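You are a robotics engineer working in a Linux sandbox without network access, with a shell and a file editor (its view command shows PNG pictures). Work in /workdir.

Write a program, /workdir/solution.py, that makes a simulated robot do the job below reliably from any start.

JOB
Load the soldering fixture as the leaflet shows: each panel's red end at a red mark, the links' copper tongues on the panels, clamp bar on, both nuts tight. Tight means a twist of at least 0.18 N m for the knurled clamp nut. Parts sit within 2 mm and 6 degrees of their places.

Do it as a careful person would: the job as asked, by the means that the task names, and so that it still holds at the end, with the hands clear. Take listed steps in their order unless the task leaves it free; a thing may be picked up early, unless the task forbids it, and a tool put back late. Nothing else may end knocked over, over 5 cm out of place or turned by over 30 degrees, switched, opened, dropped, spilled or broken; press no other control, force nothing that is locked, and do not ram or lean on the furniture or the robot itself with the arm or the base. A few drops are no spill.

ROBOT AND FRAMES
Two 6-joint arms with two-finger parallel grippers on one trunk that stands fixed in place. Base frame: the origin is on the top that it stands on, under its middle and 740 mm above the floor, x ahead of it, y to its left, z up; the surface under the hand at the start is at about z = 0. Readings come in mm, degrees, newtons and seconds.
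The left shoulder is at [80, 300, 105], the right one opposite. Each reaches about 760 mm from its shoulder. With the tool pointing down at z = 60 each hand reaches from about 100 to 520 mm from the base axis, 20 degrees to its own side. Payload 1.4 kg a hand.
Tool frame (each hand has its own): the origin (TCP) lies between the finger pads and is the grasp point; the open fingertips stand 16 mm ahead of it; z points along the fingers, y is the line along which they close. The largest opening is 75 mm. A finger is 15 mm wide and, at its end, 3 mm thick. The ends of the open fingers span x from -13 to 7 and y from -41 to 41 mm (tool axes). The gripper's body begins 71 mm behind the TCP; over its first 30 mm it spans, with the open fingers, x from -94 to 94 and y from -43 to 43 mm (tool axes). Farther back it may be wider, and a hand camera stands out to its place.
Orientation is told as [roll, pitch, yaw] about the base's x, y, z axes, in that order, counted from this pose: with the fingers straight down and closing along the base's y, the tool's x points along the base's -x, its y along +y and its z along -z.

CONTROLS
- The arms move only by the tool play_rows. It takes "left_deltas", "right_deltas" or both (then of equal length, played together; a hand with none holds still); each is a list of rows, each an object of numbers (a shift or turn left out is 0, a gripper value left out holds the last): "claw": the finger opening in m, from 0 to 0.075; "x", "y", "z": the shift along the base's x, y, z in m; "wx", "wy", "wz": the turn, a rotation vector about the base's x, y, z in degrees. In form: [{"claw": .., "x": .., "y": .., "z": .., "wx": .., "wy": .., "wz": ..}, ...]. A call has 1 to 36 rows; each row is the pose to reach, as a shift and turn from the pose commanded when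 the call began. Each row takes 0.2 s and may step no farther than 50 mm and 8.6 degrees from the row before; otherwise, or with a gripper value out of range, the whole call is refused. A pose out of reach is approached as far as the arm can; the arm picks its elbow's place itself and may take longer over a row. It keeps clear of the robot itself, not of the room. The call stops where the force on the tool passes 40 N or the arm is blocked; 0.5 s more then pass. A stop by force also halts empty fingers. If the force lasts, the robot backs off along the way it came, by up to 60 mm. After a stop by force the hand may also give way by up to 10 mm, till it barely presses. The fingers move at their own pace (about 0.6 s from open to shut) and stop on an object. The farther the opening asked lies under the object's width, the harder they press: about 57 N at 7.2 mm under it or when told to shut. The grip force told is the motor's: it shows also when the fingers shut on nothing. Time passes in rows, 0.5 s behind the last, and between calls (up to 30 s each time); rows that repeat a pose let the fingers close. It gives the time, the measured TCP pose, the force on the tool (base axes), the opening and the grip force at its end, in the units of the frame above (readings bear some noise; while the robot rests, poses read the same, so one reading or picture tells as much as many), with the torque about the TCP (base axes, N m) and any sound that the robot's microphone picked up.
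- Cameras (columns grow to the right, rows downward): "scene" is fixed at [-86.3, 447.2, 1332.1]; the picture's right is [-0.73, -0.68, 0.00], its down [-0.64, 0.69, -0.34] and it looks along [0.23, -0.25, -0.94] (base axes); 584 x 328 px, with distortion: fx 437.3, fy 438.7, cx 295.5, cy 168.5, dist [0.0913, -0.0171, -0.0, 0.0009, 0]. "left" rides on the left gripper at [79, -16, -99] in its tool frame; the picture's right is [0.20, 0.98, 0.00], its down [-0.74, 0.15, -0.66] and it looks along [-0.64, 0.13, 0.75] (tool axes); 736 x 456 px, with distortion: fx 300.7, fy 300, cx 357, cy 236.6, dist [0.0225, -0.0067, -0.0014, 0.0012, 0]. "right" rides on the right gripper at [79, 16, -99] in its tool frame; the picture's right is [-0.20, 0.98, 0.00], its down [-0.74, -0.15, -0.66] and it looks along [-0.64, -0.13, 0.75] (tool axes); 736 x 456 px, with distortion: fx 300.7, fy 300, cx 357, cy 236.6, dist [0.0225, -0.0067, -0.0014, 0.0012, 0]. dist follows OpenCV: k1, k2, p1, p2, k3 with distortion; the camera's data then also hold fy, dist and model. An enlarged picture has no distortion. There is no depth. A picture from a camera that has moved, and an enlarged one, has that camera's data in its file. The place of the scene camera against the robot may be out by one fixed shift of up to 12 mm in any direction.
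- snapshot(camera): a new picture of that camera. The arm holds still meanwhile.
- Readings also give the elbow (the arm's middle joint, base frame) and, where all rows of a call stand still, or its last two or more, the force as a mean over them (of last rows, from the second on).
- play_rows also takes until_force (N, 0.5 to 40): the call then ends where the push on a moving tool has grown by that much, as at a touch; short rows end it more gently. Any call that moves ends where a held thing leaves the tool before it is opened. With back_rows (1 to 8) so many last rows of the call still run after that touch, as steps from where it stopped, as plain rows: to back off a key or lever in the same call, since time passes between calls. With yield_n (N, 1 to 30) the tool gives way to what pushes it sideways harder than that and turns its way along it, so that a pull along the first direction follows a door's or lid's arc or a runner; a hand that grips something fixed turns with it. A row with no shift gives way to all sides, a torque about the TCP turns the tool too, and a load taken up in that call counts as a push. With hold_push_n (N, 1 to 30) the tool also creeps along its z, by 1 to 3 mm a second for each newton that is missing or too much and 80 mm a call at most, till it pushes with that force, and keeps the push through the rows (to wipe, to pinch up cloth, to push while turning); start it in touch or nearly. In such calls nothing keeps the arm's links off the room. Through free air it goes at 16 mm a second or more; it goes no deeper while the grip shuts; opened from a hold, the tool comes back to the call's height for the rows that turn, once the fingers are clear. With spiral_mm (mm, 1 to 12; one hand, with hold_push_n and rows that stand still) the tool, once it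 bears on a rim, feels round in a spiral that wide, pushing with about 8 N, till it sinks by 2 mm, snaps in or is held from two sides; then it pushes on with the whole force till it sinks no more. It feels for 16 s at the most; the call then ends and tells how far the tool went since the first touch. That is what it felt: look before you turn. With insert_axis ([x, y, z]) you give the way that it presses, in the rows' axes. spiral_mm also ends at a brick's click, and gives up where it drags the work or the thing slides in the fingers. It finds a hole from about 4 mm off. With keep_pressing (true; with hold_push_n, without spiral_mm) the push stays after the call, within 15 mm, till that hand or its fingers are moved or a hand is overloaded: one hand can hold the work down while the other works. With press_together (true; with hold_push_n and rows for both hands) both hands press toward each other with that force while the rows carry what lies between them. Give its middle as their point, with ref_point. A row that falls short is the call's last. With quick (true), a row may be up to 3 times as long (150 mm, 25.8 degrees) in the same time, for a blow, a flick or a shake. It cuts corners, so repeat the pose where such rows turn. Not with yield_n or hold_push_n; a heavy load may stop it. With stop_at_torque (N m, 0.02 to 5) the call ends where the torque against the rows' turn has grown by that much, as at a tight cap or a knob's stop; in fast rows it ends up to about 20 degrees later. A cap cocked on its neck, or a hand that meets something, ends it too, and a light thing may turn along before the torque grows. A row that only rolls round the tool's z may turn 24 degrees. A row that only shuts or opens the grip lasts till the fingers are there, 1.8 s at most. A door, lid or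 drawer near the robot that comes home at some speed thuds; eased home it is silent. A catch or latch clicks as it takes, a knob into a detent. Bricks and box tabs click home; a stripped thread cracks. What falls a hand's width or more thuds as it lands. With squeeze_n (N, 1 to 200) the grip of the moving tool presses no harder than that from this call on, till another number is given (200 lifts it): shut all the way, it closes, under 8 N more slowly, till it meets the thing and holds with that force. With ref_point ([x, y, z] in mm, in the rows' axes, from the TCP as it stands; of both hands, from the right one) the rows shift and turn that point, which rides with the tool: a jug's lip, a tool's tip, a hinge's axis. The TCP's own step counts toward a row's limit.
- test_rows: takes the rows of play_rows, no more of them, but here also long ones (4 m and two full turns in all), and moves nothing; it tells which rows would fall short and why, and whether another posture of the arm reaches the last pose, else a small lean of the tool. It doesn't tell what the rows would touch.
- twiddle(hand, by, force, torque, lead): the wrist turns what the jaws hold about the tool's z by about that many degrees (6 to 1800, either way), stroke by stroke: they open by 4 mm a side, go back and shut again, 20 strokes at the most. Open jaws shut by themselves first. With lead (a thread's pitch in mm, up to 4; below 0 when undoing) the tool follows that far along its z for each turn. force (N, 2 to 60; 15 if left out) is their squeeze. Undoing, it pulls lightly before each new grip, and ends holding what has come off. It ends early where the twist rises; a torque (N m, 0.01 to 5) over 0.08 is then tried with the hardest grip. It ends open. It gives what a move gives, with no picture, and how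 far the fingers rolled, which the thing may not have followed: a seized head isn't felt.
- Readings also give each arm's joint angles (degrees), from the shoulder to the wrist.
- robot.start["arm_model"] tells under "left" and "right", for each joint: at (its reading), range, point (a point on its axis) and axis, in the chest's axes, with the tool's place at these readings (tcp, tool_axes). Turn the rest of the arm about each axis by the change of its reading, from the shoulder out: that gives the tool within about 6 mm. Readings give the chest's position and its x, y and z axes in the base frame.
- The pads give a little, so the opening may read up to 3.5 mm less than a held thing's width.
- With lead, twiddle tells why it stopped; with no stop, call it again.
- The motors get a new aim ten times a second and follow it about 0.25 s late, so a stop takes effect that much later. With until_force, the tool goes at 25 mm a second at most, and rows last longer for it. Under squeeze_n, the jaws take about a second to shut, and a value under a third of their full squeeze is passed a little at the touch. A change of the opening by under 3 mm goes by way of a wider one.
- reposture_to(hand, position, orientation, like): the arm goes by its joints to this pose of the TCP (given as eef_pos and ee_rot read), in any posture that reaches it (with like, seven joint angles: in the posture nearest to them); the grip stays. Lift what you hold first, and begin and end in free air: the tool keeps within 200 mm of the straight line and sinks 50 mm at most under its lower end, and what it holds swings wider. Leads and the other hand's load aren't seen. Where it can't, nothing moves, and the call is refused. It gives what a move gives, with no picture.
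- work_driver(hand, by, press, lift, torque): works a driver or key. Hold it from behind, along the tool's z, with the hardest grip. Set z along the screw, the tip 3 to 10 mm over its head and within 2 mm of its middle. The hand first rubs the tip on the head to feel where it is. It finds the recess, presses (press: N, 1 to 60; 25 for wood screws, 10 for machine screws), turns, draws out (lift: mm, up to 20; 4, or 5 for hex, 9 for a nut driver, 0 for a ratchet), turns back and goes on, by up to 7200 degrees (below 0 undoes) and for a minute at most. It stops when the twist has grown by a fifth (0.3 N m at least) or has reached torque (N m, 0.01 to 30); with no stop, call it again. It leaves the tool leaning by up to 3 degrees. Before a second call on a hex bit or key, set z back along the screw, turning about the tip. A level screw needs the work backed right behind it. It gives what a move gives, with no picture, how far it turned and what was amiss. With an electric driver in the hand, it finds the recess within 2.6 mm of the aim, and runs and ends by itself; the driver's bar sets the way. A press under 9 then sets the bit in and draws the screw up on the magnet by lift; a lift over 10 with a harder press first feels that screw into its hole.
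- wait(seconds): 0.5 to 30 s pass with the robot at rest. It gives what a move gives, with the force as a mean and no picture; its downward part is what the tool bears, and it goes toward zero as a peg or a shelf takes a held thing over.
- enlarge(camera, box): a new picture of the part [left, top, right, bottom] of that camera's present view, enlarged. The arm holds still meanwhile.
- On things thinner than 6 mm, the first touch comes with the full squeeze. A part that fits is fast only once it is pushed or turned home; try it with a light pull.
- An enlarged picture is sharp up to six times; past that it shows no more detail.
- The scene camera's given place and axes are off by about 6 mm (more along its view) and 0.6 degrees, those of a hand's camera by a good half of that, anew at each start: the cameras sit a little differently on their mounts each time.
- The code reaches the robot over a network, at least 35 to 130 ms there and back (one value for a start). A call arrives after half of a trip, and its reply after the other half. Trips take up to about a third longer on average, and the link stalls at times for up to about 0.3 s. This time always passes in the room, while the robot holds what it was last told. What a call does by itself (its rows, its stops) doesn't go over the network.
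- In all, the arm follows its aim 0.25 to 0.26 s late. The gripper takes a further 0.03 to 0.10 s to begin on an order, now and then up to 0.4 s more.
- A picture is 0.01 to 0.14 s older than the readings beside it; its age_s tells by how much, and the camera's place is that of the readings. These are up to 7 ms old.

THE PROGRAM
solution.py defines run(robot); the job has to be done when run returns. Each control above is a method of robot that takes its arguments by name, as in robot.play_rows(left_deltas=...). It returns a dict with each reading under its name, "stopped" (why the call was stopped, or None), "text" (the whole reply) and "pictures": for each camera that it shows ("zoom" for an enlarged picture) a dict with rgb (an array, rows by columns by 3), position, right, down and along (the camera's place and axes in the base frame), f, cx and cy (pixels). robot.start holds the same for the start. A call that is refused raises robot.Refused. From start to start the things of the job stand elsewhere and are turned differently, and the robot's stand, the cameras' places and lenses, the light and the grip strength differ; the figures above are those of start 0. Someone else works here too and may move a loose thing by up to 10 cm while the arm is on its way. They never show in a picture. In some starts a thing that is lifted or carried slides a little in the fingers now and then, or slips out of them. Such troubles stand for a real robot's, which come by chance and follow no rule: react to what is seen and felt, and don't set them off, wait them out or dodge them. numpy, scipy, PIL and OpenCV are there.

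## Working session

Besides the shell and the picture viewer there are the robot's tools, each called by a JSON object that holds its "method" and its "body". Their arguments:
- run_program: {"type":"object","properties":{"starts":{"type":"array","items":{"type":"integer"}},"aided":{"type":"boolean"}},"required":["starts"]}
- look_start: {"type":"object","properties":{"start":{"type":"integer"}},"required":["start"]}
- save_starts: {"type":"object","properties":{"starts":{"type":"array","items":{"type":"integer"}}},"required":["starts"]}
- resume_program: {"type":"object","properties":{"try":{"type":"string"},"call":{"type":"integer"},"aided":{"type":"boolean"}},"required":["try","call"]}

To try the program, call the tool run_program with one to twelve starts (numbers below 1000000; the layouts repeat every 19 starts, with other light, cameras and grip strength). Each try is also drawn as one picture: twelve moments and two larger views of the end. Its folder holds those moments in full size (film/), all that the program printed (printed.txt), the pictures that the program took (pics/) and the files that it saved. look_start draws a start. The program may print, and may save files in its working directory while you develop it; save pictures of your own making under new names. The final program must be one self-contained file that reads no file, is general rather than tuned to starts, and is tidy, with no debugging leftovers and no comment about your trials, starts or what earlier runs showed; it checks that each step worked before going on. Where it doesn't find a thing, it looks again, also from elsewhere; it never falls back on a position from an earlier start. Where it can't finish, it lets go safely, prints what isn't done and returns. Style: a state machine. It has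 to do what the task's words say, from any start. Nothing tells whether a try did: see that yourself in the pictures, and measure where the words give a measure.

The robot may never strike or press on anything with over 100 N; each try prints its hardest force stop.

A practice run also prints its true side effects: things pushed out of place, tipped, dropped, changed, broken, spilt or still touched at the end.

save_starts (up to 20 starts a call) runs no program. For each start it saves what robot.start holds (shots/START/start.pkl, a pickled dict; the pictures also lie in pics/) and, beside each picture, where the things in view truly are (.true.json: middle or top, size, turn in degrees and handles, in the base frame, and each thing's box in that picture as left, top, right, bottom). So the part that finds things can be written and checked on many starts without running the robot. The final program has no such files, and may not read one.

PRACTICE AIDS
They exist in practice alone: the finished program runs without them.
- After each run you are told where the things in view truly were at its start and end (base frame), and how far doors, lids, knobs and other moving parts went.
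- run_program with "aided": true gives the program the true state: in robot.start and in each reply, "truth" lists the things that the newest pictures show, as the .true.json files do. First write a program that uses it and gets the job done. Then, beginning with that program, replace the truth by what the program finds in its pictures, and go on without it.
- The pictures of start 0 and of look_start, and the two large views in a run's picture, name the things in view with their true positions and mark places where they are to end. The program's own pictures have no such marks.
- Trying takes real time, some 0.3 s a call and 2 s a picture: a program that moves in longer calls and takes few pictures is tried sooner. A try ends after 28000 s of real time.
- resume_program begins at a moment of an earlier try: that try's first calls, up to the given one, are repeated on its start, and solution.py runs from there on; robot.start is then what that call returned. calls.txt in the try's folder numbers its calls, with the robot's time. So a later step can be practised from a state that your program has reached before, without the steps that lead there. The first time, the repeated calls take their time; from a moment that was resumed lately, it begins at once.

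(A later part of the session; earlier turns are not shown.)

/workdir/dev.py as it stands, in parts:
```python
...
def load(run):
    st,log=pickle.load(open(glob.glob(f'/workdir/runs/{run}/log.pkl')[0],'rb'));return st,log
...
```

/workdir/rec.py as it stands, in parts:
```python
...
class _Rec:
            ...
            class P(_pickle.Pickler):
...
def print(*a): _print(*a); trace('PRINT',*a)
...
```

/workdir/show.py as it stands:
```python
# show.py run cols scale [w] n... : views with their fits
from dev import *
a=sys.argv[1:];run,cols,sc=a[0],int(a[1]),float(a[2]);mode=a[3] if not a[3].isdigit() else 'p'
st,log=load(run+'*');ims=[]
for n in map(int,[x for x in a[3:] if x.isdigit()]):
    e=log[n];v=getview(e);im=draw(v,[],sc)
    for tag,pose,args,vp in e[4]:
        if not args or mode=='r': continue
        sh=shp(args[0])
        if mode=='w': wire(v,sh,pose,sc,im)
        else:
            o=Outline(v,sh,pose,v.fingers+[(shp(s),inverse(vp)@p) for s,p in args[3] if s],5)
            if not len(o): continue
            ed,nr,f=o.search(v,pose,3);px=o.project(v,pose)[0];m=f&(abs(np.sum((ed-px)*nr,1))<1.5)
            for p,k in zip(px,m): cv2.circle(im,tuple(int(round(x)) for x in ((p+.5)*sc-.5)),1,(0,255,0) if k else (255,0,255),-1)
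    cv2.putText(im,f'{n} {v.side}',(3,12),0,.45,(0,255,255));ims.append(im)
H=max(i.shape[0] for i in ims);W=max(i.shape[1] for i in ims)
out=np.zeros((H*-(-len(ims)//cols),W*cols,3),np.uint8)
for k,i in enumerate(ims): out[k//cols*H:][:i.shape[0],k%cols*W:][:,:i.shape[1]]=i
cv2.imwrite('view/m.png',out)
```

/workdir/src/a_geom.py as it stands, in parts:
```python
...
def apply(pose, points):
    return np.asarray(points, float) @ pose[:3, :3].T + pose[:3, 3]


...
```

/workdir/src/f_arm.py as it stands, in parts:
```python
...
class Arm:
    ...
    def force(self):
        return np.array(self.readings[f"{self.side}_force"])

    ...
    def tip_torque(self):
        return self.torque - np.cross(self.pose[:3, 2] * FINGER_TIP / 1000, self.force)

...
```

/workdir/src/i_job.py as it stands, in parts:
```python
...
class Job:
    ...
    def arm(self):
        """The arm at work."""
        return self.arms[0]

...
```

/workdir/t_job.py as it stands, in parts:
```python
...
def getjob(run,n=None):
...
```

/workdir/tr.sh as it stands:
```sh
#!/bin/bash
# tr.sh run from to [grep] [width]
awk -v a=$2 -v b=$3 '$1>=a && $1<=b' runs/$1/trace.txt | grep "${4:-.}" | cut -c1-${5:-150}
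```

{"method": "run_program", "body": {"starts": [5,24,81,100,43,62], "aided": true}}

```text
start 5: the program ran to its end; ended at 496 s after 588 calls; force stops 1, the hardest at 40 N; side effects: sf link0 is still touched; picture: runs/066_start5/film.png
truly, at the start (base frame, mm): red-tipped solar panel middle [250.0, 310.0, 17.0], turned -102.0 degrees; red-tipped solar panel middle [232.0, 220.0, 17.0], turned 78.0 degrees; red-tipped solar panel middle [313.0, 297.0, 17.0], turned 78.0 degrees; red-tipped solar panel middle [295.0, 207.0, 17.0], turned -102.0 degrees; red-tipped solar panel middle [367.0, 239.0, 17.0], turned -102.0 degrees; tab link middle [163.0, -348.0, 16.0], turned 13.0 degrees; tab link middle [162.0, -465.0, 11.0], turned 120.0 degrees; tab link middle [246.0, -369.0, 15.0], turned -77.0 degrees; tab link middle [270.0, -472.0, 15.0], turned -77.0 degrees; clamp bar middle [366.0, -56.0, 6.0], turned -83.0 degrees; knurled clamp nut middle [320.0, -307.0, 12.0], turned 164.0 degrees; knurled clamp nut middle [498.0, -381.0, 8.0], turned 45.0 degrees; panel rest middle [304.0, 252.0, 8.0], turned -102.0 degrees; black parts tray middle [260.0, -420.0, 5.0], turned -77.0 degrees; leaflet middle [578.0, -43.0, 133.0], turned -94.0 degrees
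truly, at the end (base frame, mm): red-tipped solar panel middle [250.0, 310.0, 17.0], turned -102.0 degrees; red-tipped solar panel middle [232.0, 220.0, 17.0], turned 78.0 degrees; red-tipped solar panel middle [313.0, 297.0, 17.0], turned 78.0 degrees; red-tipped solar panel middle [295.0, 207.0, 17.0], turned -102.0 degrees; red-tipped solar panel middle [367.0, 239.0, 17.0], turned -102.0 degrees; tab link middle [225.0, -191.0, 56.0], turned 86.0 degrees; tab link middle [163.0, -464.0, 11.0], turned 124.0 degrees; tab link middle [246.0, -130.0, 50.0], turned -12.0 degrees; tab link middle [376.0, -123.0, 31.0], turned -2.0 degrees; clamp bar middle [366.0, -56.0, 6.0], turned -83.0 degrees; knurled clamp nut middle [233.0, -30.0, 47.0], turned -117.0 degrees; knurled clamp nut middle [498.0, -381.0, 8.0], turned 45.0 degrees; black parts tray middle [321.0, -120.0, 29.0], turned -5.0 degrees; panel rest middle [304.0, 252.0, 8.0], turned -102.0 degrees
Setback with the link between panels 4 and 5: the right arm was stopped in row 1 (right hand): the force on the tool passed its limit at 40 N (the readings are from after the stop); the commanded pose is now the measured one.
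Setback with the link between panels 4 and 5: the part does not lie under the hand as it seemed to.
real s 952 cpu 26 calls 588

start 24: the program ran to its end; ended at 799 s after 1058 calls; force stops 1, the hardest at 40 N; side effects: sf link0 is still touched; picture: runs/066_start24/film.png
truly, at the start (base frame, mm): red-tipped solar panel middle [250.0, 310.0, 17.0], turned -102.0 degrees; red-tipped solar panel middle [232.0, 220.0, 17.0], turned 78.0 degrees; red-tipped solar panel middle [313.0, 297.0, 17.0], turned 78.0 degrees; red-tipped solar panel middle [295.0, 207.0, 17.0], turned -102.0 degrees; red-tipped solar panel middle [367.0, 239.0, 17.0], turned -102.0 degrees; tab link middle [163.0, -348.0, 16.0], turned 13.0 degrees; tab link middle [162.0, -465.0, 11.0], turned 120.0 degrees; tab link middle [246.0, -369.0, 15.0], turned -77.0 degrees; tab link middle [270.0, -472.0, 15.0], turned -77.0 degrees; clamp bar middle [366.0, -56.0, 6.0], turned -83.0 degrees; knurled clamp nut middle [320.0, -307.0, 12.0], turned 164.0 degrees; knurled clamp nut middle [498.0, -381.0, 8.0], turned 45.0 degrees; panel rest middle [304.0, 252.0, 8.0], turned -102.0 degrees; black parts tray middle [260.0, -420.0, 5.0], turned -77.0 degrees; leaflet middle [578.0, -43.0, 133.0], turned -94.0 degrees
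truly, at the end (base frame, mm): red-tipped solar panel middle [250.0, 310.0, 17.0], turned -102.0 degrees; red-tipped solar panel middle [232.0, 220.0, 17.0], turned 78.0 degrees; red-tipped solar panel middle [313.0, 297.0, 17.0], turned 78.0 degrees; red-tipped solar panel middle [295.0, 207.0, 17.0], turned -102.0 degrees; red-tipped solar panel middle [367.0, 239.0, 17.0], turned -102.0 degrees; tab link middle [229.0, -177.0, 49.0], turned 90.0 degrees; tab link middle [163.0, -465.0, 11.0], turned 122.0 degrees; tab link middle [298.0, -414.0, 15.0], turned -55.0 degrees; tab link middle [299.0, -492.0, 15.0], turned -75.0 degrees; clamp bar middle [366.0, -56.0, 6.0], turned -83.0 degrees; knurled clamp nut middle [350.0, -345.0, 12.0], turned 165.0 degrees; knurled clamp nut middle [498.0, -381.0, 8.0], turned 45.0 degrees; panel rest middle [304.0, 252.0, 8.0], turned -102.0 degrees; black parts tray middle [283.0, -446.0, 5.0], turned -80.0 degrees; leaflet middle [578.0, -43.0, 133.0], turned -94.0 degrees
Setback with the link between panels 4 and 5: the fingers did not close on the link.
Setback with the link between panels 4 and 5: the right arm was stopped in row 1 (right hand): the force on the tool passed its limit at 40 N (the readings are from after the stop); the commanded pose is now the measured one.
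Setback with the link between panels 4 and 5: the part does not lie under the hand as it seemed to.
Setback with the link between panels 4 and 5: the part does not lie under the hand as it seemed to.
Setback with the link between panels 4 and 5: the part does not lie under the hand as it seemed to.
real s 1635 cpu 39 calls 1058

start 81: the program ran to its end; ended at 726 s after 932 calls; force stops 0; side effects: sf link2 is still touched; picture: runs/066_start81/film.png
truly, at the start (base frame, mm): red-tipped solar panel middle [250.0, 310.0, 17.0], turned -102.0 degrees; red-tipped solar panel middle [232.0, 220.0, 17.0], turned 78.0 degrees; red-tipped solar panel middle [313.0, 297.0, 17.0], turned 78.0 degrees; red-tipped solar panel middle [295.0, 207.0, 17.0], turned -102.0 degrees; red-tipped solar panel middle [367.0, 239.0, 17.0], turned -102.0 degrees; tab link middle [163.0, -348.0, 16.0], turned 13.0 degrees; tab link middle [162.0, -465.0, 11.0], turned 120.0 degrees; tab link middle [246.0, -369.0, 15.0], turned -77.0 degrees; clamp bar middle [366.0, -56.0, 6.0], turned -83.0 degrees; knurled clamp nut middle [320.0, -307.0, 12.0], turned 164.0 degrees; knurled clamp nut middle [498.0, -381.0, 8.0], turned 45.0 degrees; panel rest middle [304.0, 252.0, 8.0], turned -102.0 degrees; black parts tray middle [260.0, -420.0, 5.0], turned -77.0 degrees; leaflet middle [578.0, -43.0, 133.0], turned -94.0 degrees
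truly, at the end (base frame, mm): red-tipped solar panel middle [250.0, 310.0, 17.0], turned -102.0 degrees; red-tipped solar panel middle [232.0, 220.0, 17.0], turned 78.0 degrees; red-tipped solar panel middle [313.0, 297.0, 17.0], turned 78.0 degrees; red-tipped solar panel middle [295.0, 207.0, 17.0], turned -102.0 degrees; red-tipped solar panel middle [367.0, 239.0, 17.0], turned -102.0 degrees; tab link middle [192.0, -359.0, 15.0], turned 13.0 degrees; tab link middle [163.0, -465.0, 11.0], turned 122.0 degrees; tab link middle [226.0, -178.0, 46.0], turned 90.0 degrees; tab link middle [301.0, -480.0, 15.0], turned -76.0 degrees; clamp bar middle [366.0, -56.0, 6.0], turned -83.0 degrees; knurled clamp nut middle [348.0, -314.0, 12.0], turned 169.0 degrees; knurled clamp nut middle [498.0, -381.0, 8.0], turned 45.0 degrees; black parts tray middle [288.0, -427.0, 5.0], turned -77.0 degrees; panel rest middle [304.0, 252.0, 8.0], turned -102.0 degrees; leaflet middle [578.0, -43.0, 133.0], turned -94.0 degrees
Setback with the link between panels 4 and 5: the link is jammed on the tray's rim.
Setback with the link between panels 4 and 5: the fingers did not close on the link.
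Setback with the link between panels 4 and 5: the part does not lie under the hand as it seemed to.
Setback with the link between panels 4 and 5: the part is not where it was.
real s 1440 cpu 37 calls 932

start 100: the program ran to its end; ended at 326 s after 477 calls; force stops 1, the hardest at 40 N; side effects: none; picture: runs/066_start100/film.png
truly, at the start (base frame, mm): red-tipped solar panel middle [250.0, 310.0, 17.0], turned -102.0 degrees; red-tipped solar panel middle [232.0, 220.0, 17.0], turned 78.0 degrees; red-tipped solar panel middle [313.0, 297.0, 17.0], turned 78.0 degrees; red-tipped solar panel middle [295.0, 207.0, 17.0], turned -102.0 degrees; red-tipped solar panel middle [367.0, 239.0, 17.0], turned -102.0 degrees; tab link middle [163.0, -348.0, 16.0], turned 13.0 degrees; tab link middle [162.0, -465.0, 11.0], turned 120.0 degrees; tab link middle [246.0, -369.0, 15.0], turned -77.0 degrees; tab link middle [270.0, -472.0, 15.0], turned -77.0 degrees; clamp bar middle [366.0, -56.0, 6.0], turned -83.0 degrees; knurled clamp nut middle [320.0, -307.0, 12.0], turned 164.0 degrees; knurled clamp nut middle [498.0, -381.0, 8.0], turned 45.0 degrees; panel rest middle [304.0, 252.0, 8.0], turned -102.0 degrees; black parts tray middle [260.0, -420.0, 5.0], turned -77.0 degrees; leaflet middle [578.0, -43.0, 133.0], turned -94.0 degrees
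truly, at the end (base frame, mm): red-tipped solar panel middle [250.0, 310.0, 17.0], turned -102.0 degrees; red-tipped solar panel middle [232.0, 220.0, 17.0], turned 78.0 degrees; red-tipped solar panel middle [313.0, 297.0, 17.0], turned 78.0 degrees; red-tipped solar panel middle [295.0, 207.0, 17.0], turned -102.0 degrees; red-tipped solar panel middle [367.0, 239.0, 17.0], turned -102.0 degrees; tab link middle [188.0, -326.0, 13.0], turned 6.0 degrees; tab link middle [162.0, -465.0, 11.0], turned 122.0 degrees; tab link middle [279.0, -392.0, 15.0], turned -63.0 degrees; tab link middle [287.0, -461.0, 15.0], turned -87.0 degrees; clamp bar middle [366.0, -56.0, 6.0], turned -83.0 degrees; knurled clamp nut middle [350.0, -296.0, 12.0], turned 158.0 degrees; knurled clamp nut middle [498.0, -381.0, 8.0], turned 45.0 degrees; black parts tray middle [281.0, -401.0, 5.0], turned -82.0 degrees; panel rest middle [304.0, 252.0, 8.0], turned -102.0 degrees
Setback with the link between panels 4 and 5: the right arm was stopped in row 1 (right hand): the force on the tool passed its limit at 40 N (the readings are from after the stop); the commanded pose is now the measured one.
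Setback with the link between panels 4 and 5: the fingers did not close on the link.
Setback with the link between panels 4 and 5: the part does not lie under the hand as it seemed to.
Setback with the link between panels 4 and 5: the right hand cannot get there.
Setback with the link between panels 4 and 5: the fingers do not get round the fallen part.
real s 594 cpu 30 calls 477

start 43: the program ran to its end; ended at 234 s after 348 calls; force stops 0; side effects: sf link0 is still touched; picture: runs/066_start43/film.png
truly, at the start (base frame, mm): red-tipped solar panel middle [250.0, 310.0, 17.0], turned -102.0 degrees; red-tipped solar panel middle [232.0, 220.0, 17.0], turned 78.0 degrees; red-tipped solar panel middle [313.0, 297.0, 17.0], turned 78.0 degrees; red-tipped solar panel middle [295.0, 207.0, 17.0], turned -102.0 degrees; red-tipped solar panel middle [367.0, 239.0, 17.0], turned -102.0 degrees; tab link middle [163.0, -348.0, 16.0], turned 13.0 degrees; tab link middle [162.0, -465.0, 11.0], turned 120.0 degrees; tab link middle [246.0, -369.0, 15.0], turned -77.0 degrees; tab link middle [270.0, -472.0, 15.0], turned -77.0 degrees; clamp bar middle [366.0, -56.0, 6.0], turned -83.0 degrees; knurled clamp nut middle [320.0, -307.0, 12.0], turned 164.0 degrees; knurled clamp nut middle [498.0, -381.0, 8.0], turned 45.0 degrees; panel rest middle [304.0, 252.0, 8.0], turned -102.0 degrees; black parts tray middle [260.0, -420.0, 5.0], turned -77.0 degrees; leaflet middle [578.0, -43.0, 133.0], turned -94.0 degrees
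truly, at the end (base frame, mm): red-tipped solar panel middle [250.0, 310.0, 17.0], turned -102.0 degrees; red-tipped solar panel middle [232.0, 220.0, 17.0], turned 78.0 degrees; red-tipped solar panel middle [313.0, 297.0, 17.0], turned 78.0 degrees; red-tipped solar panel middle [295.0, 207.0, 17.0], turned -102.0 degrees; red-tipped solar panel middle [367.0, 239.0, 17.0], turned -102.0 degrees; tab link middle [222.0, -192.0, 57.0], turned 88.0 degrees; tab link middle [162.0, -465.0, 11.0], turned 121.0 degrees; tab link middle [368.0, -125.0, 33.0], turned -4.0 degrees; clamp bar middle [366.0, -56.0, 6.0], turned -83.0 degrees; knurled clamp nut middle [228.0, -30.0, 48.0], turned -124.0 degrees; knurled clamp nut middle [498.0, -381.0, 8.0], turned 45.0 degrees; black parts tray middle [317.0, -119.0, 30.0], turned -3.0 degrees; panel rest middle [304.0, 252.0, 8.0], turned -102.0 degrees
Setback with the link between panels 4 and 5: the fingers did not close on the link.
Setback with the link between panels 4 and 5: the fingers did not close on the link.
Setback with the link between panels 4 and 5: the fingers did not close on the link.
real s 390 cpu 27 calls 348

start 62: the program ran to its end; ended at 760 s after 994 calls; force stops 2, the hardest at 44 N; side effects: none; picture: runs/066_start62/film.png
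truly, at the start (base frame, mm): red-tipped solar panel middle [250.0, 310.0, 17.0], turned -102.0 degrees; red-tipped solar panel middle [232.0, 220.0, 17.0], turned 78.0 degrees; red-tipped solar panel middle [313.0, 297.0, 17.0], turned 78.0 degrees; red-tipped solar panel middle [295.0, 207.0, 17.0], turned -102.0 degrees; red-tipped solar panel middle [367.0, 239.0, 17.0], turned -102.0 degrees; tab link middle [163.0, -348.0, 16.0], turned 13.0 degrees; tab link middle [162.0, -465.0, 11.0], turned 120.0 degrees; tab link middle [246.0, -369.0, 15.0], turned -77.0 degrees; tab link middle [270.0, -472.0, 15.0], turned -77.0 degrees; clamp bar middle [366.0, -56.0, 6.0], turned -83.0 degrees; knurled clamp nut middle [320.0, -307.0, 12.0], turned 164.0 degrees; knurled clamp nut middle [498.0, -381.0, 8.0], turned 45.0 degrees; panel rest middle [304.0, 252.0, 8.0], turned -102.0 degrees; black parts tray middle [260.0, -420.0, 5.0], turned -77.0 degrees; leaflet middle [578.0, -43.0, 133.0], turned -94.0 degrees
truly, at the end (base frame, mm): red-tipped solar panel middle [250.0, 310.0, 17.0], turned -102.0 degrees; red-tipped solar panel middle [232.0, 220.0, 17.0], turned 78.0 degrees; red-tipped solar panel middle [313.0, 297.0, 17.0], turned 78.0 degrees; red-tipped solar panel middle [295.0, 207.0, 17.0], turned -102.0 degrees; red-tipped solar panel middle [367.0, 239.0, 17.0], turned -102.0 degrees; tab link middle [232.0, -403.0, 18.0], turned 31.0 degrees; tab link middle [163.0, -464.0, 11.0], turned 123.0 degrees; tab link middle [299.0, -393.0, 15.0], turned -59.0 degrees; tab link middle [379.0, -497.0, 15.0], turned -57.0 degrees; clamp bar middle [366.0, -56.0, 6.0], turned -83.0 degrees; knurled clamp nut middle [371.0, -324.0, 12.0], turned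 -166.0 degrees; knurled clamp nut middle [498.0, -381.0, 8.0], turned 45.0 degrees; black parts tray middle [351.0, -450.0, 5.0], turned -59.0 degrees; panel rest middle [304.0, 252.0, 8.0], turned -102.0 degrees
Setback with the link between panels 4 and 5: the fingers did not close on the link.
Setback with the link between panels 4 and 5: the right arm was stopped in row 2 (right hand): the force on the tool passed its limit at 42 N (the readings are from after the stop); the commanded pose is now the measured one.
Setback with the link between panels 4 and 5: the fingers did not close on the link.
Setback with the link between panels 4 and 5: the right arm was stopped in row 2 (right hand): the force on the tool passed its limit at 44 N (the readings are from after the stop); the commanded pose is now the measured one.
Setback with the link between panels 4 and 5: the fingers did not close on the link.
Setback with the link between panels 4 and 5: the part does not lie under the hand as it seemed to.
real s 1495 cpu 40 calls 994
```

```bash
cd /workdir; grep "LOOSEN\|rocked\|follows\|PRINT\|plan\|approach\|pregrasp\|    T\|closed" runs/066_start43/trace.txt | cut -c1-140 | head -50; grep ways runs/066_start43/trace.txt | head -8
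```

```text
34 plan right (158.9 -341.7 5.2 y-166.7 t1.5)->(223.1 -176.0 12.0 y-90.2 t0.0) lean28 True c29
39 approach [0. 1.6 4.4] right (158.9 -340.2 9.5 y-166.3 t2.7)->(223.1 -176.0 12.0 y-90.2 t0.0) lean28 True c27
41 pregrasp v40 (159.1 -340.5 7.6 y-166.7 t1.8) sh0.99 n111 m108 d[-0.1 0.5 -1.9 1. -0.2 -0.4]
41     T | 163 -348 16 y13 t0 z5-27 | 260 -420 5 y-77 t0 z0-10
43 closed 11.50 [-0.2 -0.3 1.3 -0.4 -0.1 -0.3] [2.2 0.1 0.8] 35.50
45 follows 149 14 3212
49 plan right (159.1 -340.5 7.6 y-166.7 t1.8)->(223.1 -176.0 12.0 y-90.2 t0.0) lean28 True c27
53 approach [3.4 0.9 2. ] right (162.4 -339.6 9.5 y-166.9 t2.7)->(223.1 -176.0 12.0 y-90.2 t0.0) lean28 True c26
53 STATE LOOSEN
55 pregrasp v54 (162.7 -339.9 7.2 y-167.1 t0.7) sh1.00 n86 m84 d[-0.2 0.5 -2.3 2. -0.3 -0.2]
55     T | 166 -347 16 y13 t1 z5-27 | 264 -420 5 y-77 t0 z0-10
104 PRINT Setback with the link between panels 4 and 5: the fingers did not close on the link.
111 plan right (175.3 -341.1 9.0 y-165.9 t2.6)->(223.1 -176.0 12.0 y-90.2 t0.0) lean28 True c19
117 approach [-0.5 -0.3 0.3] right (174.7 -341.4 9.3 y-165.9 t3.0)->(223.1 -176.0 12.0 y-90.2 t0.0) lean28 True c19
117 STATE LOOSEN
119 pregrasp v118 (175.4 -341.9 6.9 y-166.2 t1.0) sh0.99 n86 m81 d[-0.5 0.7 -2.3 2.3 -0.2 -0.2]
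119     T | 179 -349 16 y14 t1 z5-27 | 277 -420 5 y-76 t0 z0-10
180 PRINT Setback with the link between panels 4 and 5: the fingers did not close on the link.
188 plan right (183.5 -339.3 9.3 y-166.2 t2.1)->(223.1 -176.0 12.0 y-90.2 t0.0) lean14 True c18
194 approach [-0.4 -0.2 -1.6] right (183.1 -339.5 7.7 y-166.4 t2.5)->(223.1 -176.0 12.0 y-90.2 t0.0) lean14 True c17
194 STATE LOOSEN
196 pregrasp v195 (183.5 -340.0 5.8 y-166.6 t0.9) sh0.99 n88 m83 d[-0.3 0.7 -1.9 2.5 -0.5 -0.2]
196     T | 187 -347 16 y14 t1 z5-27 | 285 -419 5 y-76 t0 z0-10
253 rocked [ 1.8 3.1 7.7 9.2 10.7 10.1] [-3.2 0.6 18. ] [ 4.9 -0.7 -3.2]
259 pregrasp v258 (172.1 -345.9 6.5 y-164.9 t8.0) sh0.87 n76 m42 d[12.5 3.1 0.5 8. 1.1 1.6]
259     T | 174 -350 16 y15 t2 z4-28 | 274 -419 5 y-75 t0 z0-10
266 rocked [ 4.6 11.7] [-12.6 4.6 12.8] [12.8 3. -2. ]
270 pregrasp v269 (170.4 -348.5 4.5 y-164.6 t3.9) sh0.73 n66 m13 d[ 2.3 1.7 -2.3 -11.8 -1. 0.3]
270     T | 172 -356 16 y15 t4 z3-28 | 272 -423 5 y-74 t0 z0-10
279 rocked [ 3.7 10.3 10.6 12.2] [-16.5 -5.1 20.7] [ 4.7 7.7 -4. ]
284 pregrasp v283 (180.6 -349.1 4.3 y-164.0 t2.1) sh0.82 n99 m50 d[-9.7 3.3 0.2 5.6 -0.2 0.6]
284     T | 182 -355 17 y16 t3 z4-29 | 283 -422 5 y-74 t0 z0-10
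295 rocked [1.5 2.4 4.1 4.4 7.4 8.7] [-8.4 -1.8 16.5] [-2.7 -0.5 0.1]
301 pregrasp v300 (189.8 -341.9 3.6 y-163.6 t4.8) sh0.73 n66 m7 d[-10.8 -4.4 -0.4 2.9 0. 0.4]
301     T | 190 -347 16 y17 t3 z3-29 | 292 -412 5 y-73 t0 z0-10
312 rocked [1.3 4.4 7.9 8.4 8.8 9.1] [ 1.7 3.6 20.4] [-2.5 -0.1 0.2]
318 pregrasp v317 (190.1 -342.8 3.2 y-163.4 t8.7) sh0.82 n75 m43 d[-0.1 0.9 -0.5 3.7 -1. 0.2]
318     T | 190 -348 17 y17 t4 z4-29 | 292 -413 5 y-73 t0 z0-10
324 PRINT Setback with the link between panels 4 and 5: the fingers did not close on the link.
332 plan right (199.3 -322.4 7.5 y-166.8 t0.3)->(223.1 -176.0 12.0 y-90.2 t0.0) lean14 True c13
339 approach [-0.6 1.4 1. ] right (198.6 -320.9 8.5 y-167.0 t5.4)->(223.1 -176.0 12.0 y-90.2 t0.0) lean14 True c12
341 pregrasp v340 (199.0 -321.8 7.1 y-167.3 t4.2) sh0.95 n106 m95 d[-0.2 1. -1.3 1.2 -0.2 -0.3]
341     T | 203 -330 17 y13 t2 z5-28 | 300 -402 5 y-77 t0 z0-10
343 closed 11.10 [ 0.3 -0.6 0.8 -0.2 -0.2 0.2] [-0.2 -0.4 0.2] 38.70
345 follows 121 111 2984
348 PRINT real s 390 cpu 27 calls 348
58 ways (162.7 -339.9 7.2 y-167.1 t0.7) 32 180 1
61 ways (166.6 -341.1 7.2 y-167.1 t0.7) 32 180 1
66 ways (170.4 -342.3 7.2 y-167.1 t0.7) 32 180 1
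72 ways (174.2 -343.5 7.2 y-167.1 t0.7) 32 180 1
78 ways (178.0 -344.7 7.2 y-167.1 t0.7) 32 180 2
83 ways (181.8 -345.9 7.2 y-167.1 t0.7) 32 180 2
87 ways (185.6 -347.1 7.2 y-167.1 t0.7) 32 180 2
98 ways (183.7 -346.5 0.0 y-167.1 t0.0) 32 180 2
```

```bash
cd /workdir && ./tr.sh 060_start100 351 682 "pregrasp\|LOOSEN" 80; echo; cat runs/0{53,59,60}_*/trace.txt | awk '$2=="follows"{print $3,$4}' | sort -n | awk '$1>12' | tr '\n' ';'; echo; cat runs/066_*/trace.txt | awk '$2=="follows"{print $3,$4}' | tr '\n' ';'; echo; for d in runs/0[45]*_start5; do [ -f $d/trace.txt ] && echo $d $(grep -c rocked $d/trace.txt) $(grep follows $d/trace.txt | tail -1); done
```

```text
351 STATE LOOSEN
353 pregrasp v352 (162.7 -341.3 7.7 y-166.8 t1.3) sh0.93 n86 m73 d[-0.2 -0.4 -2.
376 pregrasp v375 (182.0 -344.1 7.2 y-168.7 t7.0) sh0.92 n119 m90 d[ 5.6 -7.7 -0
387 pregrasp v386 (182.2 -341.5 7.6 y-169.3 t9.2) sh0.90 n114 m89 d[-0.7 -2.5 0.
404 pregrasp v403 (180.6 -336.4 8.3 y-169.4 t12.7) sh0.94 n116 m98 d[ 0.6 -5.3 -
421 pregrasp v420 (178.9 -339.5 8.1 y-168.5 t13.8) sh0.93 n112 m93 d[ 2.3 2.7 0.
438 pregrasp v437 (179.2 -344.1 8.3 y-168.7 t13.8) sh0.93 n114 m95 d[ 0.6 4.4 1.
483 STATE LOOSEN
485 pregrasp v484 (180.1 -343.2 7.3 y-168.9 t14.0) sh0.99 n93 m88 d[-0.6 0.9 -1.
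505 pregrasp v504 (185.6 -352.7 7.5 y-169.2 t3.6) sh0.89 n116 m86 d[ 1.4 -2.7 -0
519 pregrasp v518 (182.0 -350.4 8.6 y-169.7 t7.5) sh0.91 n117 m91 d[ 3.1 -3. 0.9
531 pregrasp v530 (181.3 -347.1 9.5 y-170.0 t9.2) sh0.93 n114 m95 d[ 0.1 -3.4 0.
545 pregrasp v544 (179.9 -348.4 8.7 y-171.1 t9.5) sh0.94 n118 m102 d[ 1.5 1.1 -0
562 pregrasp v561 (180.3 -343.9 9.4 y-171.1 t10.8) sh0.95 n116 m103 d[-1.1 -4.4 
598 STATE LOOSEN
600 pregrasp v599 (180.7 -342.6 9.4 y-171.2 t12.3) sh0.99 n90 m86 d[-0.4 0.2 -1.
622 pregrasp v621 (189.3 -350.2 9.2 y-173.1 t5.5) sh0.91 n113 m89 d[ 1.6 -1.9 -0
639 pregrasp v638 (188.3 -350.4 9.9 y-175.5 t8.0) sh0.98 n96 m89 d[ 1. 0. 0.7 4.
655 pregrasp v654 (187.0 -352.3 9.2 y-171.9 t8.0) sh0.83 n100 m56 d[ 1.3 1.9 -0.
671 pregrasp v670 (185.4 -354.8 9.6 y-169.5 t8.3) sh0.90 n114 m87 d[ 2. 2.2 0.1 
674 pregrasp v673 (185.2 -353.6 10.2 y-169.0 t8.6) sh0.98 n90 m86 d[ 0.1 -1.2 0.

13 148;13 197;13 200;14 250;15 188;15 189;15 198;15 258;15 72;15 73;15 94;16 164;17 132;17 167;17 239;18 130;19 100;20 242;22 249;22 49;22 73;23 37;25 221;26 118;26 218;26 425;28 150;31 171;31 242;31 31;31 85;32 111;32 162;32 169;33 182;35 185;37 176;39 109;44 116;44 183;46 170;49 231;50 142;51 195;57 170;57 210;59 87;75 197;188 11;189 13;208 55;244 19;266 1;283 72;
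262 46;177 16;213 38;27 356;149 14;121 111;243 37;86 101;254 58;71 2;250 44;119 42;0 0;
```

```bash
cd /workdir && python3 show.py 060_start81 2 0.75 r 319 321 372 423 && cp view/m.png view/m1.png; ./tr.sh 059_start66 425 432 pregrasp 60; ./tr.sh 059_start73 430 438 pregrasp 60; python3 - <<'P'
import json,glob
for s in (5,9,16):
    for f in glob.glob(f'shots/{s}/**/*scene*.true.json',recursive=True)[:1]:
        d=json.load(open(f)); d=d if isinstance(d,list) else d.get('things',d)
        print(s,[(t['name'][-4:],t['centre'],t.get('size'),t.get('yaw')) for t in d if 'tray' in t['name'] or ('link' in t['name'] and t['foot_top_z'][0]==5)])
P
```

```text
430 pregrasp v429 (196.3 -502.4 6.1 y-94.3 t0.8) sh1.00 n113
436 pregrasp v435 (151.1 -438.8 6.5 y89.8 t2.1) sh0.99 n117 
5 [('link', [163.0, -348.0, 16.0], [72.0, 23.0, 22.0], 13.0), ('tray', [260.0, -420.0, 5.0], [230.0, 190.0, 10.0], -77.0)]
9 [('link', [204.0, -501.0, 16.0], [72.0, 23.0, 22.0], 86.0), ('tray', [230.0, -404.0, 5.0], [230.0, 190.0, 10.0], -94.0)]
16 [('link', [146.0, -439.0, 16.0], [72.0, 23.0, 22.0], -90.0), ('tray', [207.0, -532.0, 5.0], [230.0, 190.0, 10.0], -90.0)]Traceback (most recent call last):
  File "/workdir/show.py", line 6, in <module>
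    e=log[n];v=getview(e);im=draw(v,[],sc)
               ~~~~~~~^^^
  File "/workdir/dev.py", line 65, in getview
    p=dict(list(e[3]['pictures'].values())[0]);p['rgb']=cv2.imdecode(p['rgb'],1);v=View(p);v.side='scene'
           ~~~~~~~~~~~~~~~~~~~~~~~~~~~~~~~^^^
IndexError: list index out of range
```

View /workdir/view/m1.png

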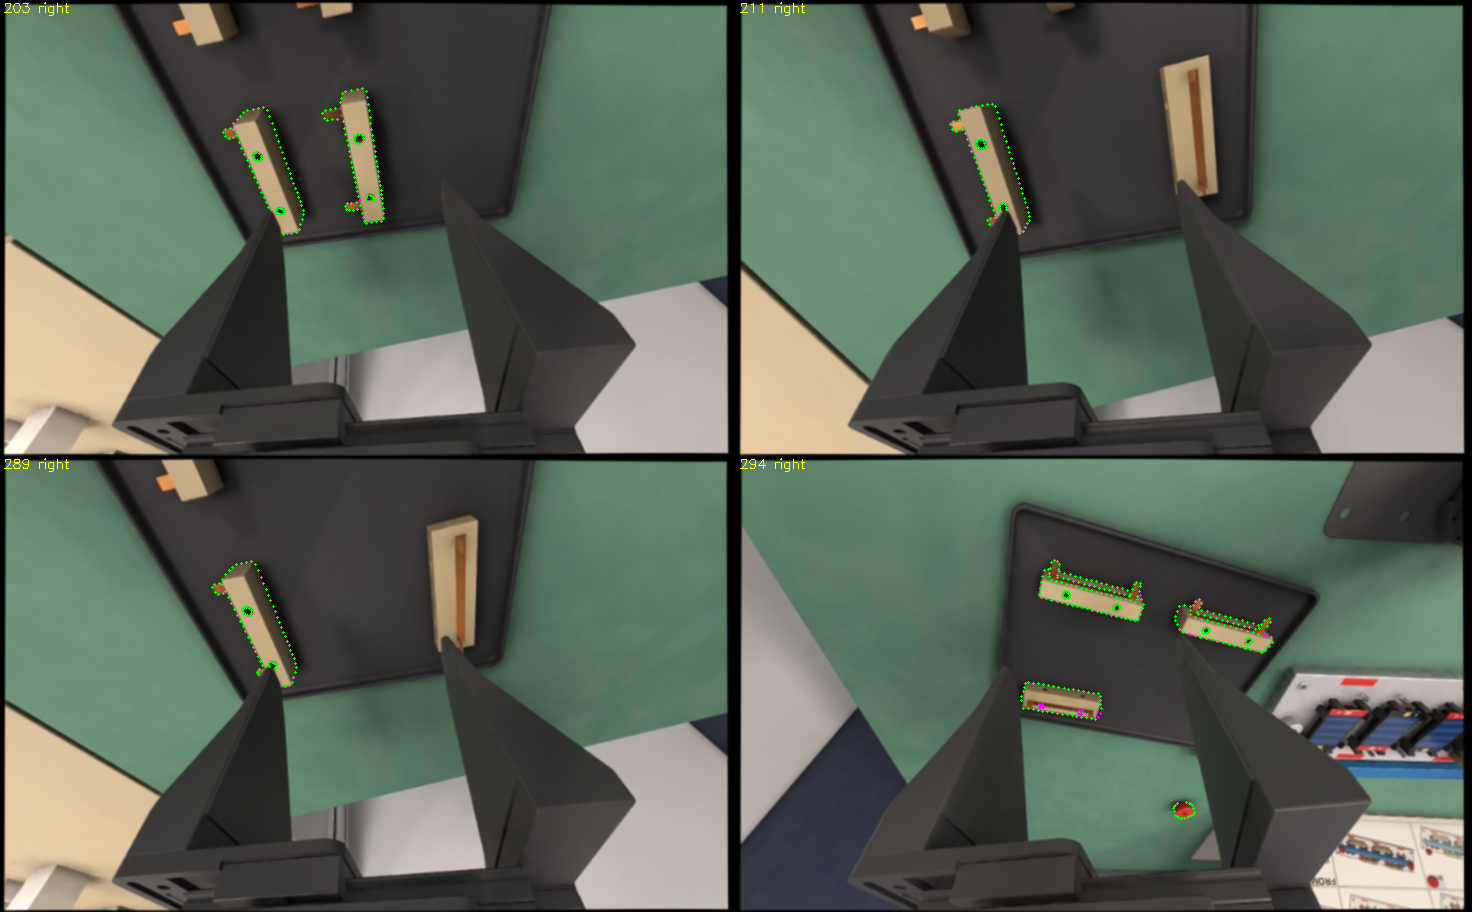

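```bash
cd /workdir && ./tr.sh 060_start81 314 322 "seen link" 60; python3 show.py 060_start81 2 0.7 r 318 321 343 423 && echo ok
```

```text
317   seen link v316 (164.8 -342.2 9.3 y-166.0 t2.3) sh0.90 Traceback (most recent call last):
  File "/workdir/show.py", line 6, in <module>
    e=log[n];v=getview(e);im=draw(v,[],sc)
               ~~~~~~~^^^
  File "/workdir/dev.py", line 65, in getview
    p=dict(list(e[3]['pictures'].values())[0]);p['rgb']=cv2.imdecode(p['rgb'],1);v=View(p);v.side='scene'
           ~~~~~~~~~~~~~~~~~~~~~~~~~~~~~~~^^^
IndexError: list index out of range
```

```bash
cd /workdir && python3 show.py 060_start81 2 0.7 r 316 321 343 423 && echo ok
```

```text
ok
```

View /workdir/view/m.png

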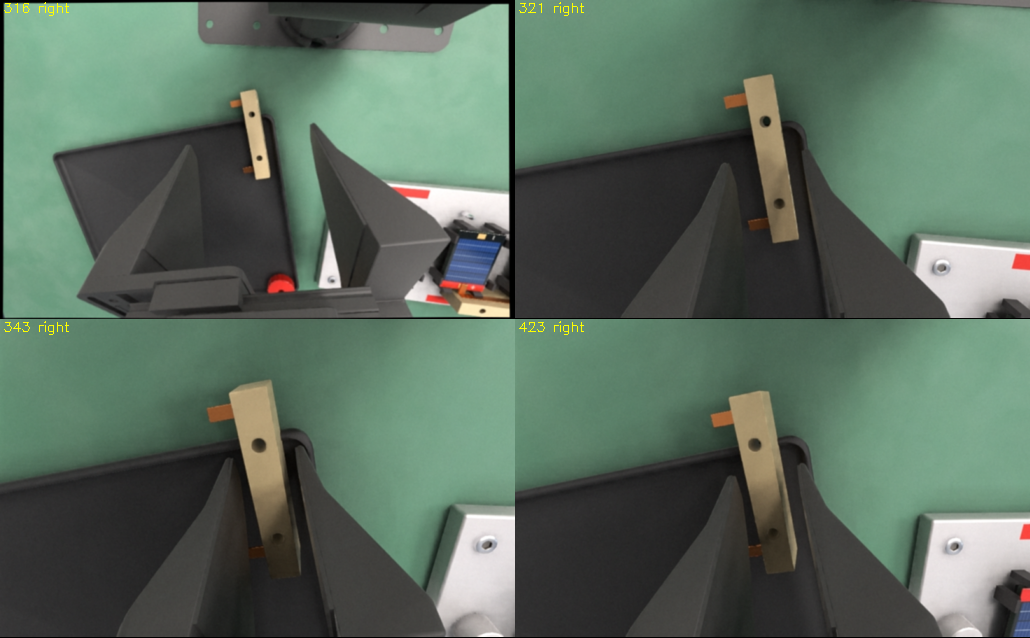

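```bash
cd /workdir && sed -n 1,14p t_job.py; cat > t_rock.py <<'E'
from t_job import *
import sys
def go(run,ck,a,b):
    job=getjob(run,ck); arm=job.arm; st,log=load(run)
    for n in range(a,b):
        e=log[n]
        if e[0]!='play_rows': continue
        arm.readings.update({k:v for k,v in e[3].items() if k!='pictures'}); P=arm.pose; o=arm.opening/2+1
        tips=[apply(P,[(x,s*o,16) for x in (-4,4.7)])[:,2].min() for s in (-1,1)]
        print(n,'xy',apply(P,(0,0,16))[:2].round(1),'tips %.1f %.1f roll %.1f open %.1f'%(*tips,math.degrees(math.asin(P[2,1])),arm.opening),arm.force.round(0),'%.2f'%(arm.tip_torque@P[:3,0]))
go(sys.argv[1],*map(int,sys.argv[2:]))
E
```

```text
from dev import *
import io
class FakeRobot:
    Refused=RuntimeError
def getjob(run,n=None):
    d=glob.glob(f'runs/{run}')[0]
    ck=pickle.load(open(d+'/ck.pkl','rb'));st=pickle.load(open(d+'/start.pkl','rb'))
    if n is None: n=min(ck)
    R=FakeRobot();R.start=st
    class U(pickle.Unpickler):
        def persistent_load(s,i): return R if i=='REC' else KINDS[int(i[1:])] if i[0]=='K' else None if i=='V' else globals()[i[1:]]
    job=U(io.BytesIO(ck[n][1])).load();job.bench.update_assembly()
    for arm in job.arms: arm.lens=View(st['pictures'][arm.side])
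    return job
```

```bash
cd /workdir && python3 t_rock.py 060_start81 320 328 343; echo; python3 t_rock.py 060_start81 320 424 441; echo; python3 t_rock.py 059_start66 428 457 472
```

```text
328 xy [ 187.4 -355.2] tips 7.1 6.8 roll -0.6 open 28.2 [ 0. -0.  1.] 0.02
329 xy [ 187.2 -355. ] tips 7.0 6.7 roll -0.7 open 28.2 [ 0. -1.  2.] 0.00
330 xy [ 187.7 -354.7] tips 5.5 5.2 roll -0.7 open 28.0 [ 0. -2. 12.] -0.21
331 xy [ 186.1 -351.6] tips 5.4 5.5 roll 0.3 open 11.2 [ 2. -0. 10.] 0.05
332 xy [ 186.5 -351.9] tips 4.6 5.3 roll 3.1 open 11.2 [ 1.  5. 16.] 0.74
333 xy [ 186.3 -351.9] tips 4.5 6.1 roll 7.2 open 11.2 [-1.  4. 15.] 1.02
334 xy [ 186.1 -352.1] tips 4.8 7.4 roll 11.4 open 11.2 [ 2.  5. 17.] 1.07
335 xy [ 185.9 -352.3] tips 5.0 8.6 roll 15.9 open 11.2 [ 3.  3. 17.] 0.86
336 xy [ 185.5 -352.4] tips 5.6 10.2 roll 20.1 open 11.2 [ 4.  3. 17.] 0.96
337 xy [ 185.5 -352.6] tips 5.8 11.4 roll 24.8 open 11.2 [ 4.  4. 17.] 1.27
338 xy [ 184.1 -352.4] tips 5.5 9.8 roll 19.1 open 11.0 [ 8. -4. 17.] -0.59
339 xy [ 183.7 -352.2] tips 6.2 8.7 roll 10.9 open 11.2 [ 8. -2. 20.] -0.59
340 xy [ 183.1 -352.1] tips 7.1 7.8 roll 3.1 open 11.2 [10. -1. 21.] -0.67
341 xy [ 183.2 -348.5] tips 8.1 9.1 roll 4.1 open 11.2 [ 2. -2.  1.] -0.30
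342 xy [ 182.6 -349.5] tips 7.0 8.8 roll 4.0 open 24.2 [ 0. -0.  1.] 0.02

424 xy [ 177.3 -345.6] tips 10.4 11.0 roll 1.3 open 24.2 [ 2. -1.  1.] -0.11
425 xy [ 177.3 -345.5] tips 10.4 11.1 roll 1.4 open 24.2 [ 2. -0.  0.] 0.00
426 xy [ 177.3 -345.5] tips 10.4 11.1 roll 1.4 open 24.2 [ 1. -0. -0.] -0.02
427 xy [ 177.3 -345.5] tips 10.4 11.1 roll 1.4 open 24.2 [ 1. -1.  0.] -0.05
428 xy [ 176.1 -343.3] tips 12.1 12.6 roll 1.8 open 11.2 [-1. -0.  0.] -0.27
429 xy [ 177.6 -345.3] tips 7.9 9.4 roll 7.0 open 11.2 [-2.  2.  8.] 0.07
430 xy [ 177.8 -345.4] tips 7.3 10.0 roll 11.5 open 11.2 [-3.  4.  8.] 0.32
431 xy [ 177.6 -345.8] tips 6.9 10.8 roll 16.8 open 11.4 [-3.  7. 10.] 0.54
432 xy [ 177.9 -346.2] tips 6.4 11.5 roll 22.1 open 11.4 [-4.  5. 14.] 0.72
433 xy [ 177.5 -346.4] tips 6.4 12.4 roll 26.6 open 11.4 [-4.  6. 11.] 0.60
434 xy [ 177.5 -346.7] tips 6.4 13.3 roll 30.7 open 11.4 [-3.  7.  7.] 0.57
435 xy [ 177.6 -346.4] tips 6.8 12.3 roll 24.7 open 11.2 [ 4.  0. 10.] -0.54
436 xy [ 177.4 -345.5] tips 8.2 11.9 roll 16.2 open 11.2 [ 4.  0. 15.] -0.59
437 xy [ 177.1 -345.5] tips 9.6 11.5 roll 8.1 open 11.2 [ 9.  1. 20.] -0.81
438 xy [ 176.7 -343.3] tips 21.7 24.0 roll 10.0 open 11.2 [-4.  0. -3.] -0.23
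439 xy [ 176.4 -344.5] tips 20.9 25.3 roll 9.6 open 24.2 [-0.  0. -2.] -0.00

458 xy [ 197.2 -503.2] tips 3.6 4.3 roll 1.4 open 24.3 [-1.  1.  9.] 0.05
459 xy [ 195.3 -502.9] tips 3.9 4.1 roll 0.8 open 11.2 [-2.  1.  7.] -0.11
460 xy [ 194.8 -502.4] tips 4.0 3.3 roll -3.0 open 11.2 [-2. -0. 13.] -0.18
461 xy [ 195.1 -502.1] tips 4.6 3.1 roll -6.8 open 11.2 [-6. -2. 17.] -0.77
462 xy [ 195.  -502.2] tips 5.4 3.0 roll -10.6 open 11.2 [-4. -2. 16.] -0.84
463 xy [ 195.1 -502.1] tips 6.4 2.9 roll -15.1 open 11.4 [-6. -0. 14.] -0.91
464 xy [ 195.  -502.1] tips 7.6 3.1 roll -19.6 open 11.2 [-4. -1. 15.] -0.84
465 xy [ 195.  -502.1] tips 8.6 3.3 roll -23.8 open 11.2 [-3. -2. 14.] -0.79
466 xy [ 194.8 -502.7] tips 7.4 3.1 roll -19.2 open 11.1 [ 4. -3. 19.] 0.14
467 xy [ 195.1 -503. ] tips 5.9 3.3 roll -11.1 open 11.6 [ 1.  2. 19.] 0.44
468 xy [ 196.  -503.2] tips 4.8 4.2 roll -2.5 open 11.9 [ 2.  0. 22.] 0.74
469 xy [ 195.2 -503.3] tips 6.0 5.4 roll -2.7 open 11.4 [-1.  2.  1.] -0.02
470 xy [ 195.4 -503.3] tips 6.1 4.9 roll -2.7 open 24.5 [-1.  2.  1.] -0.01
```

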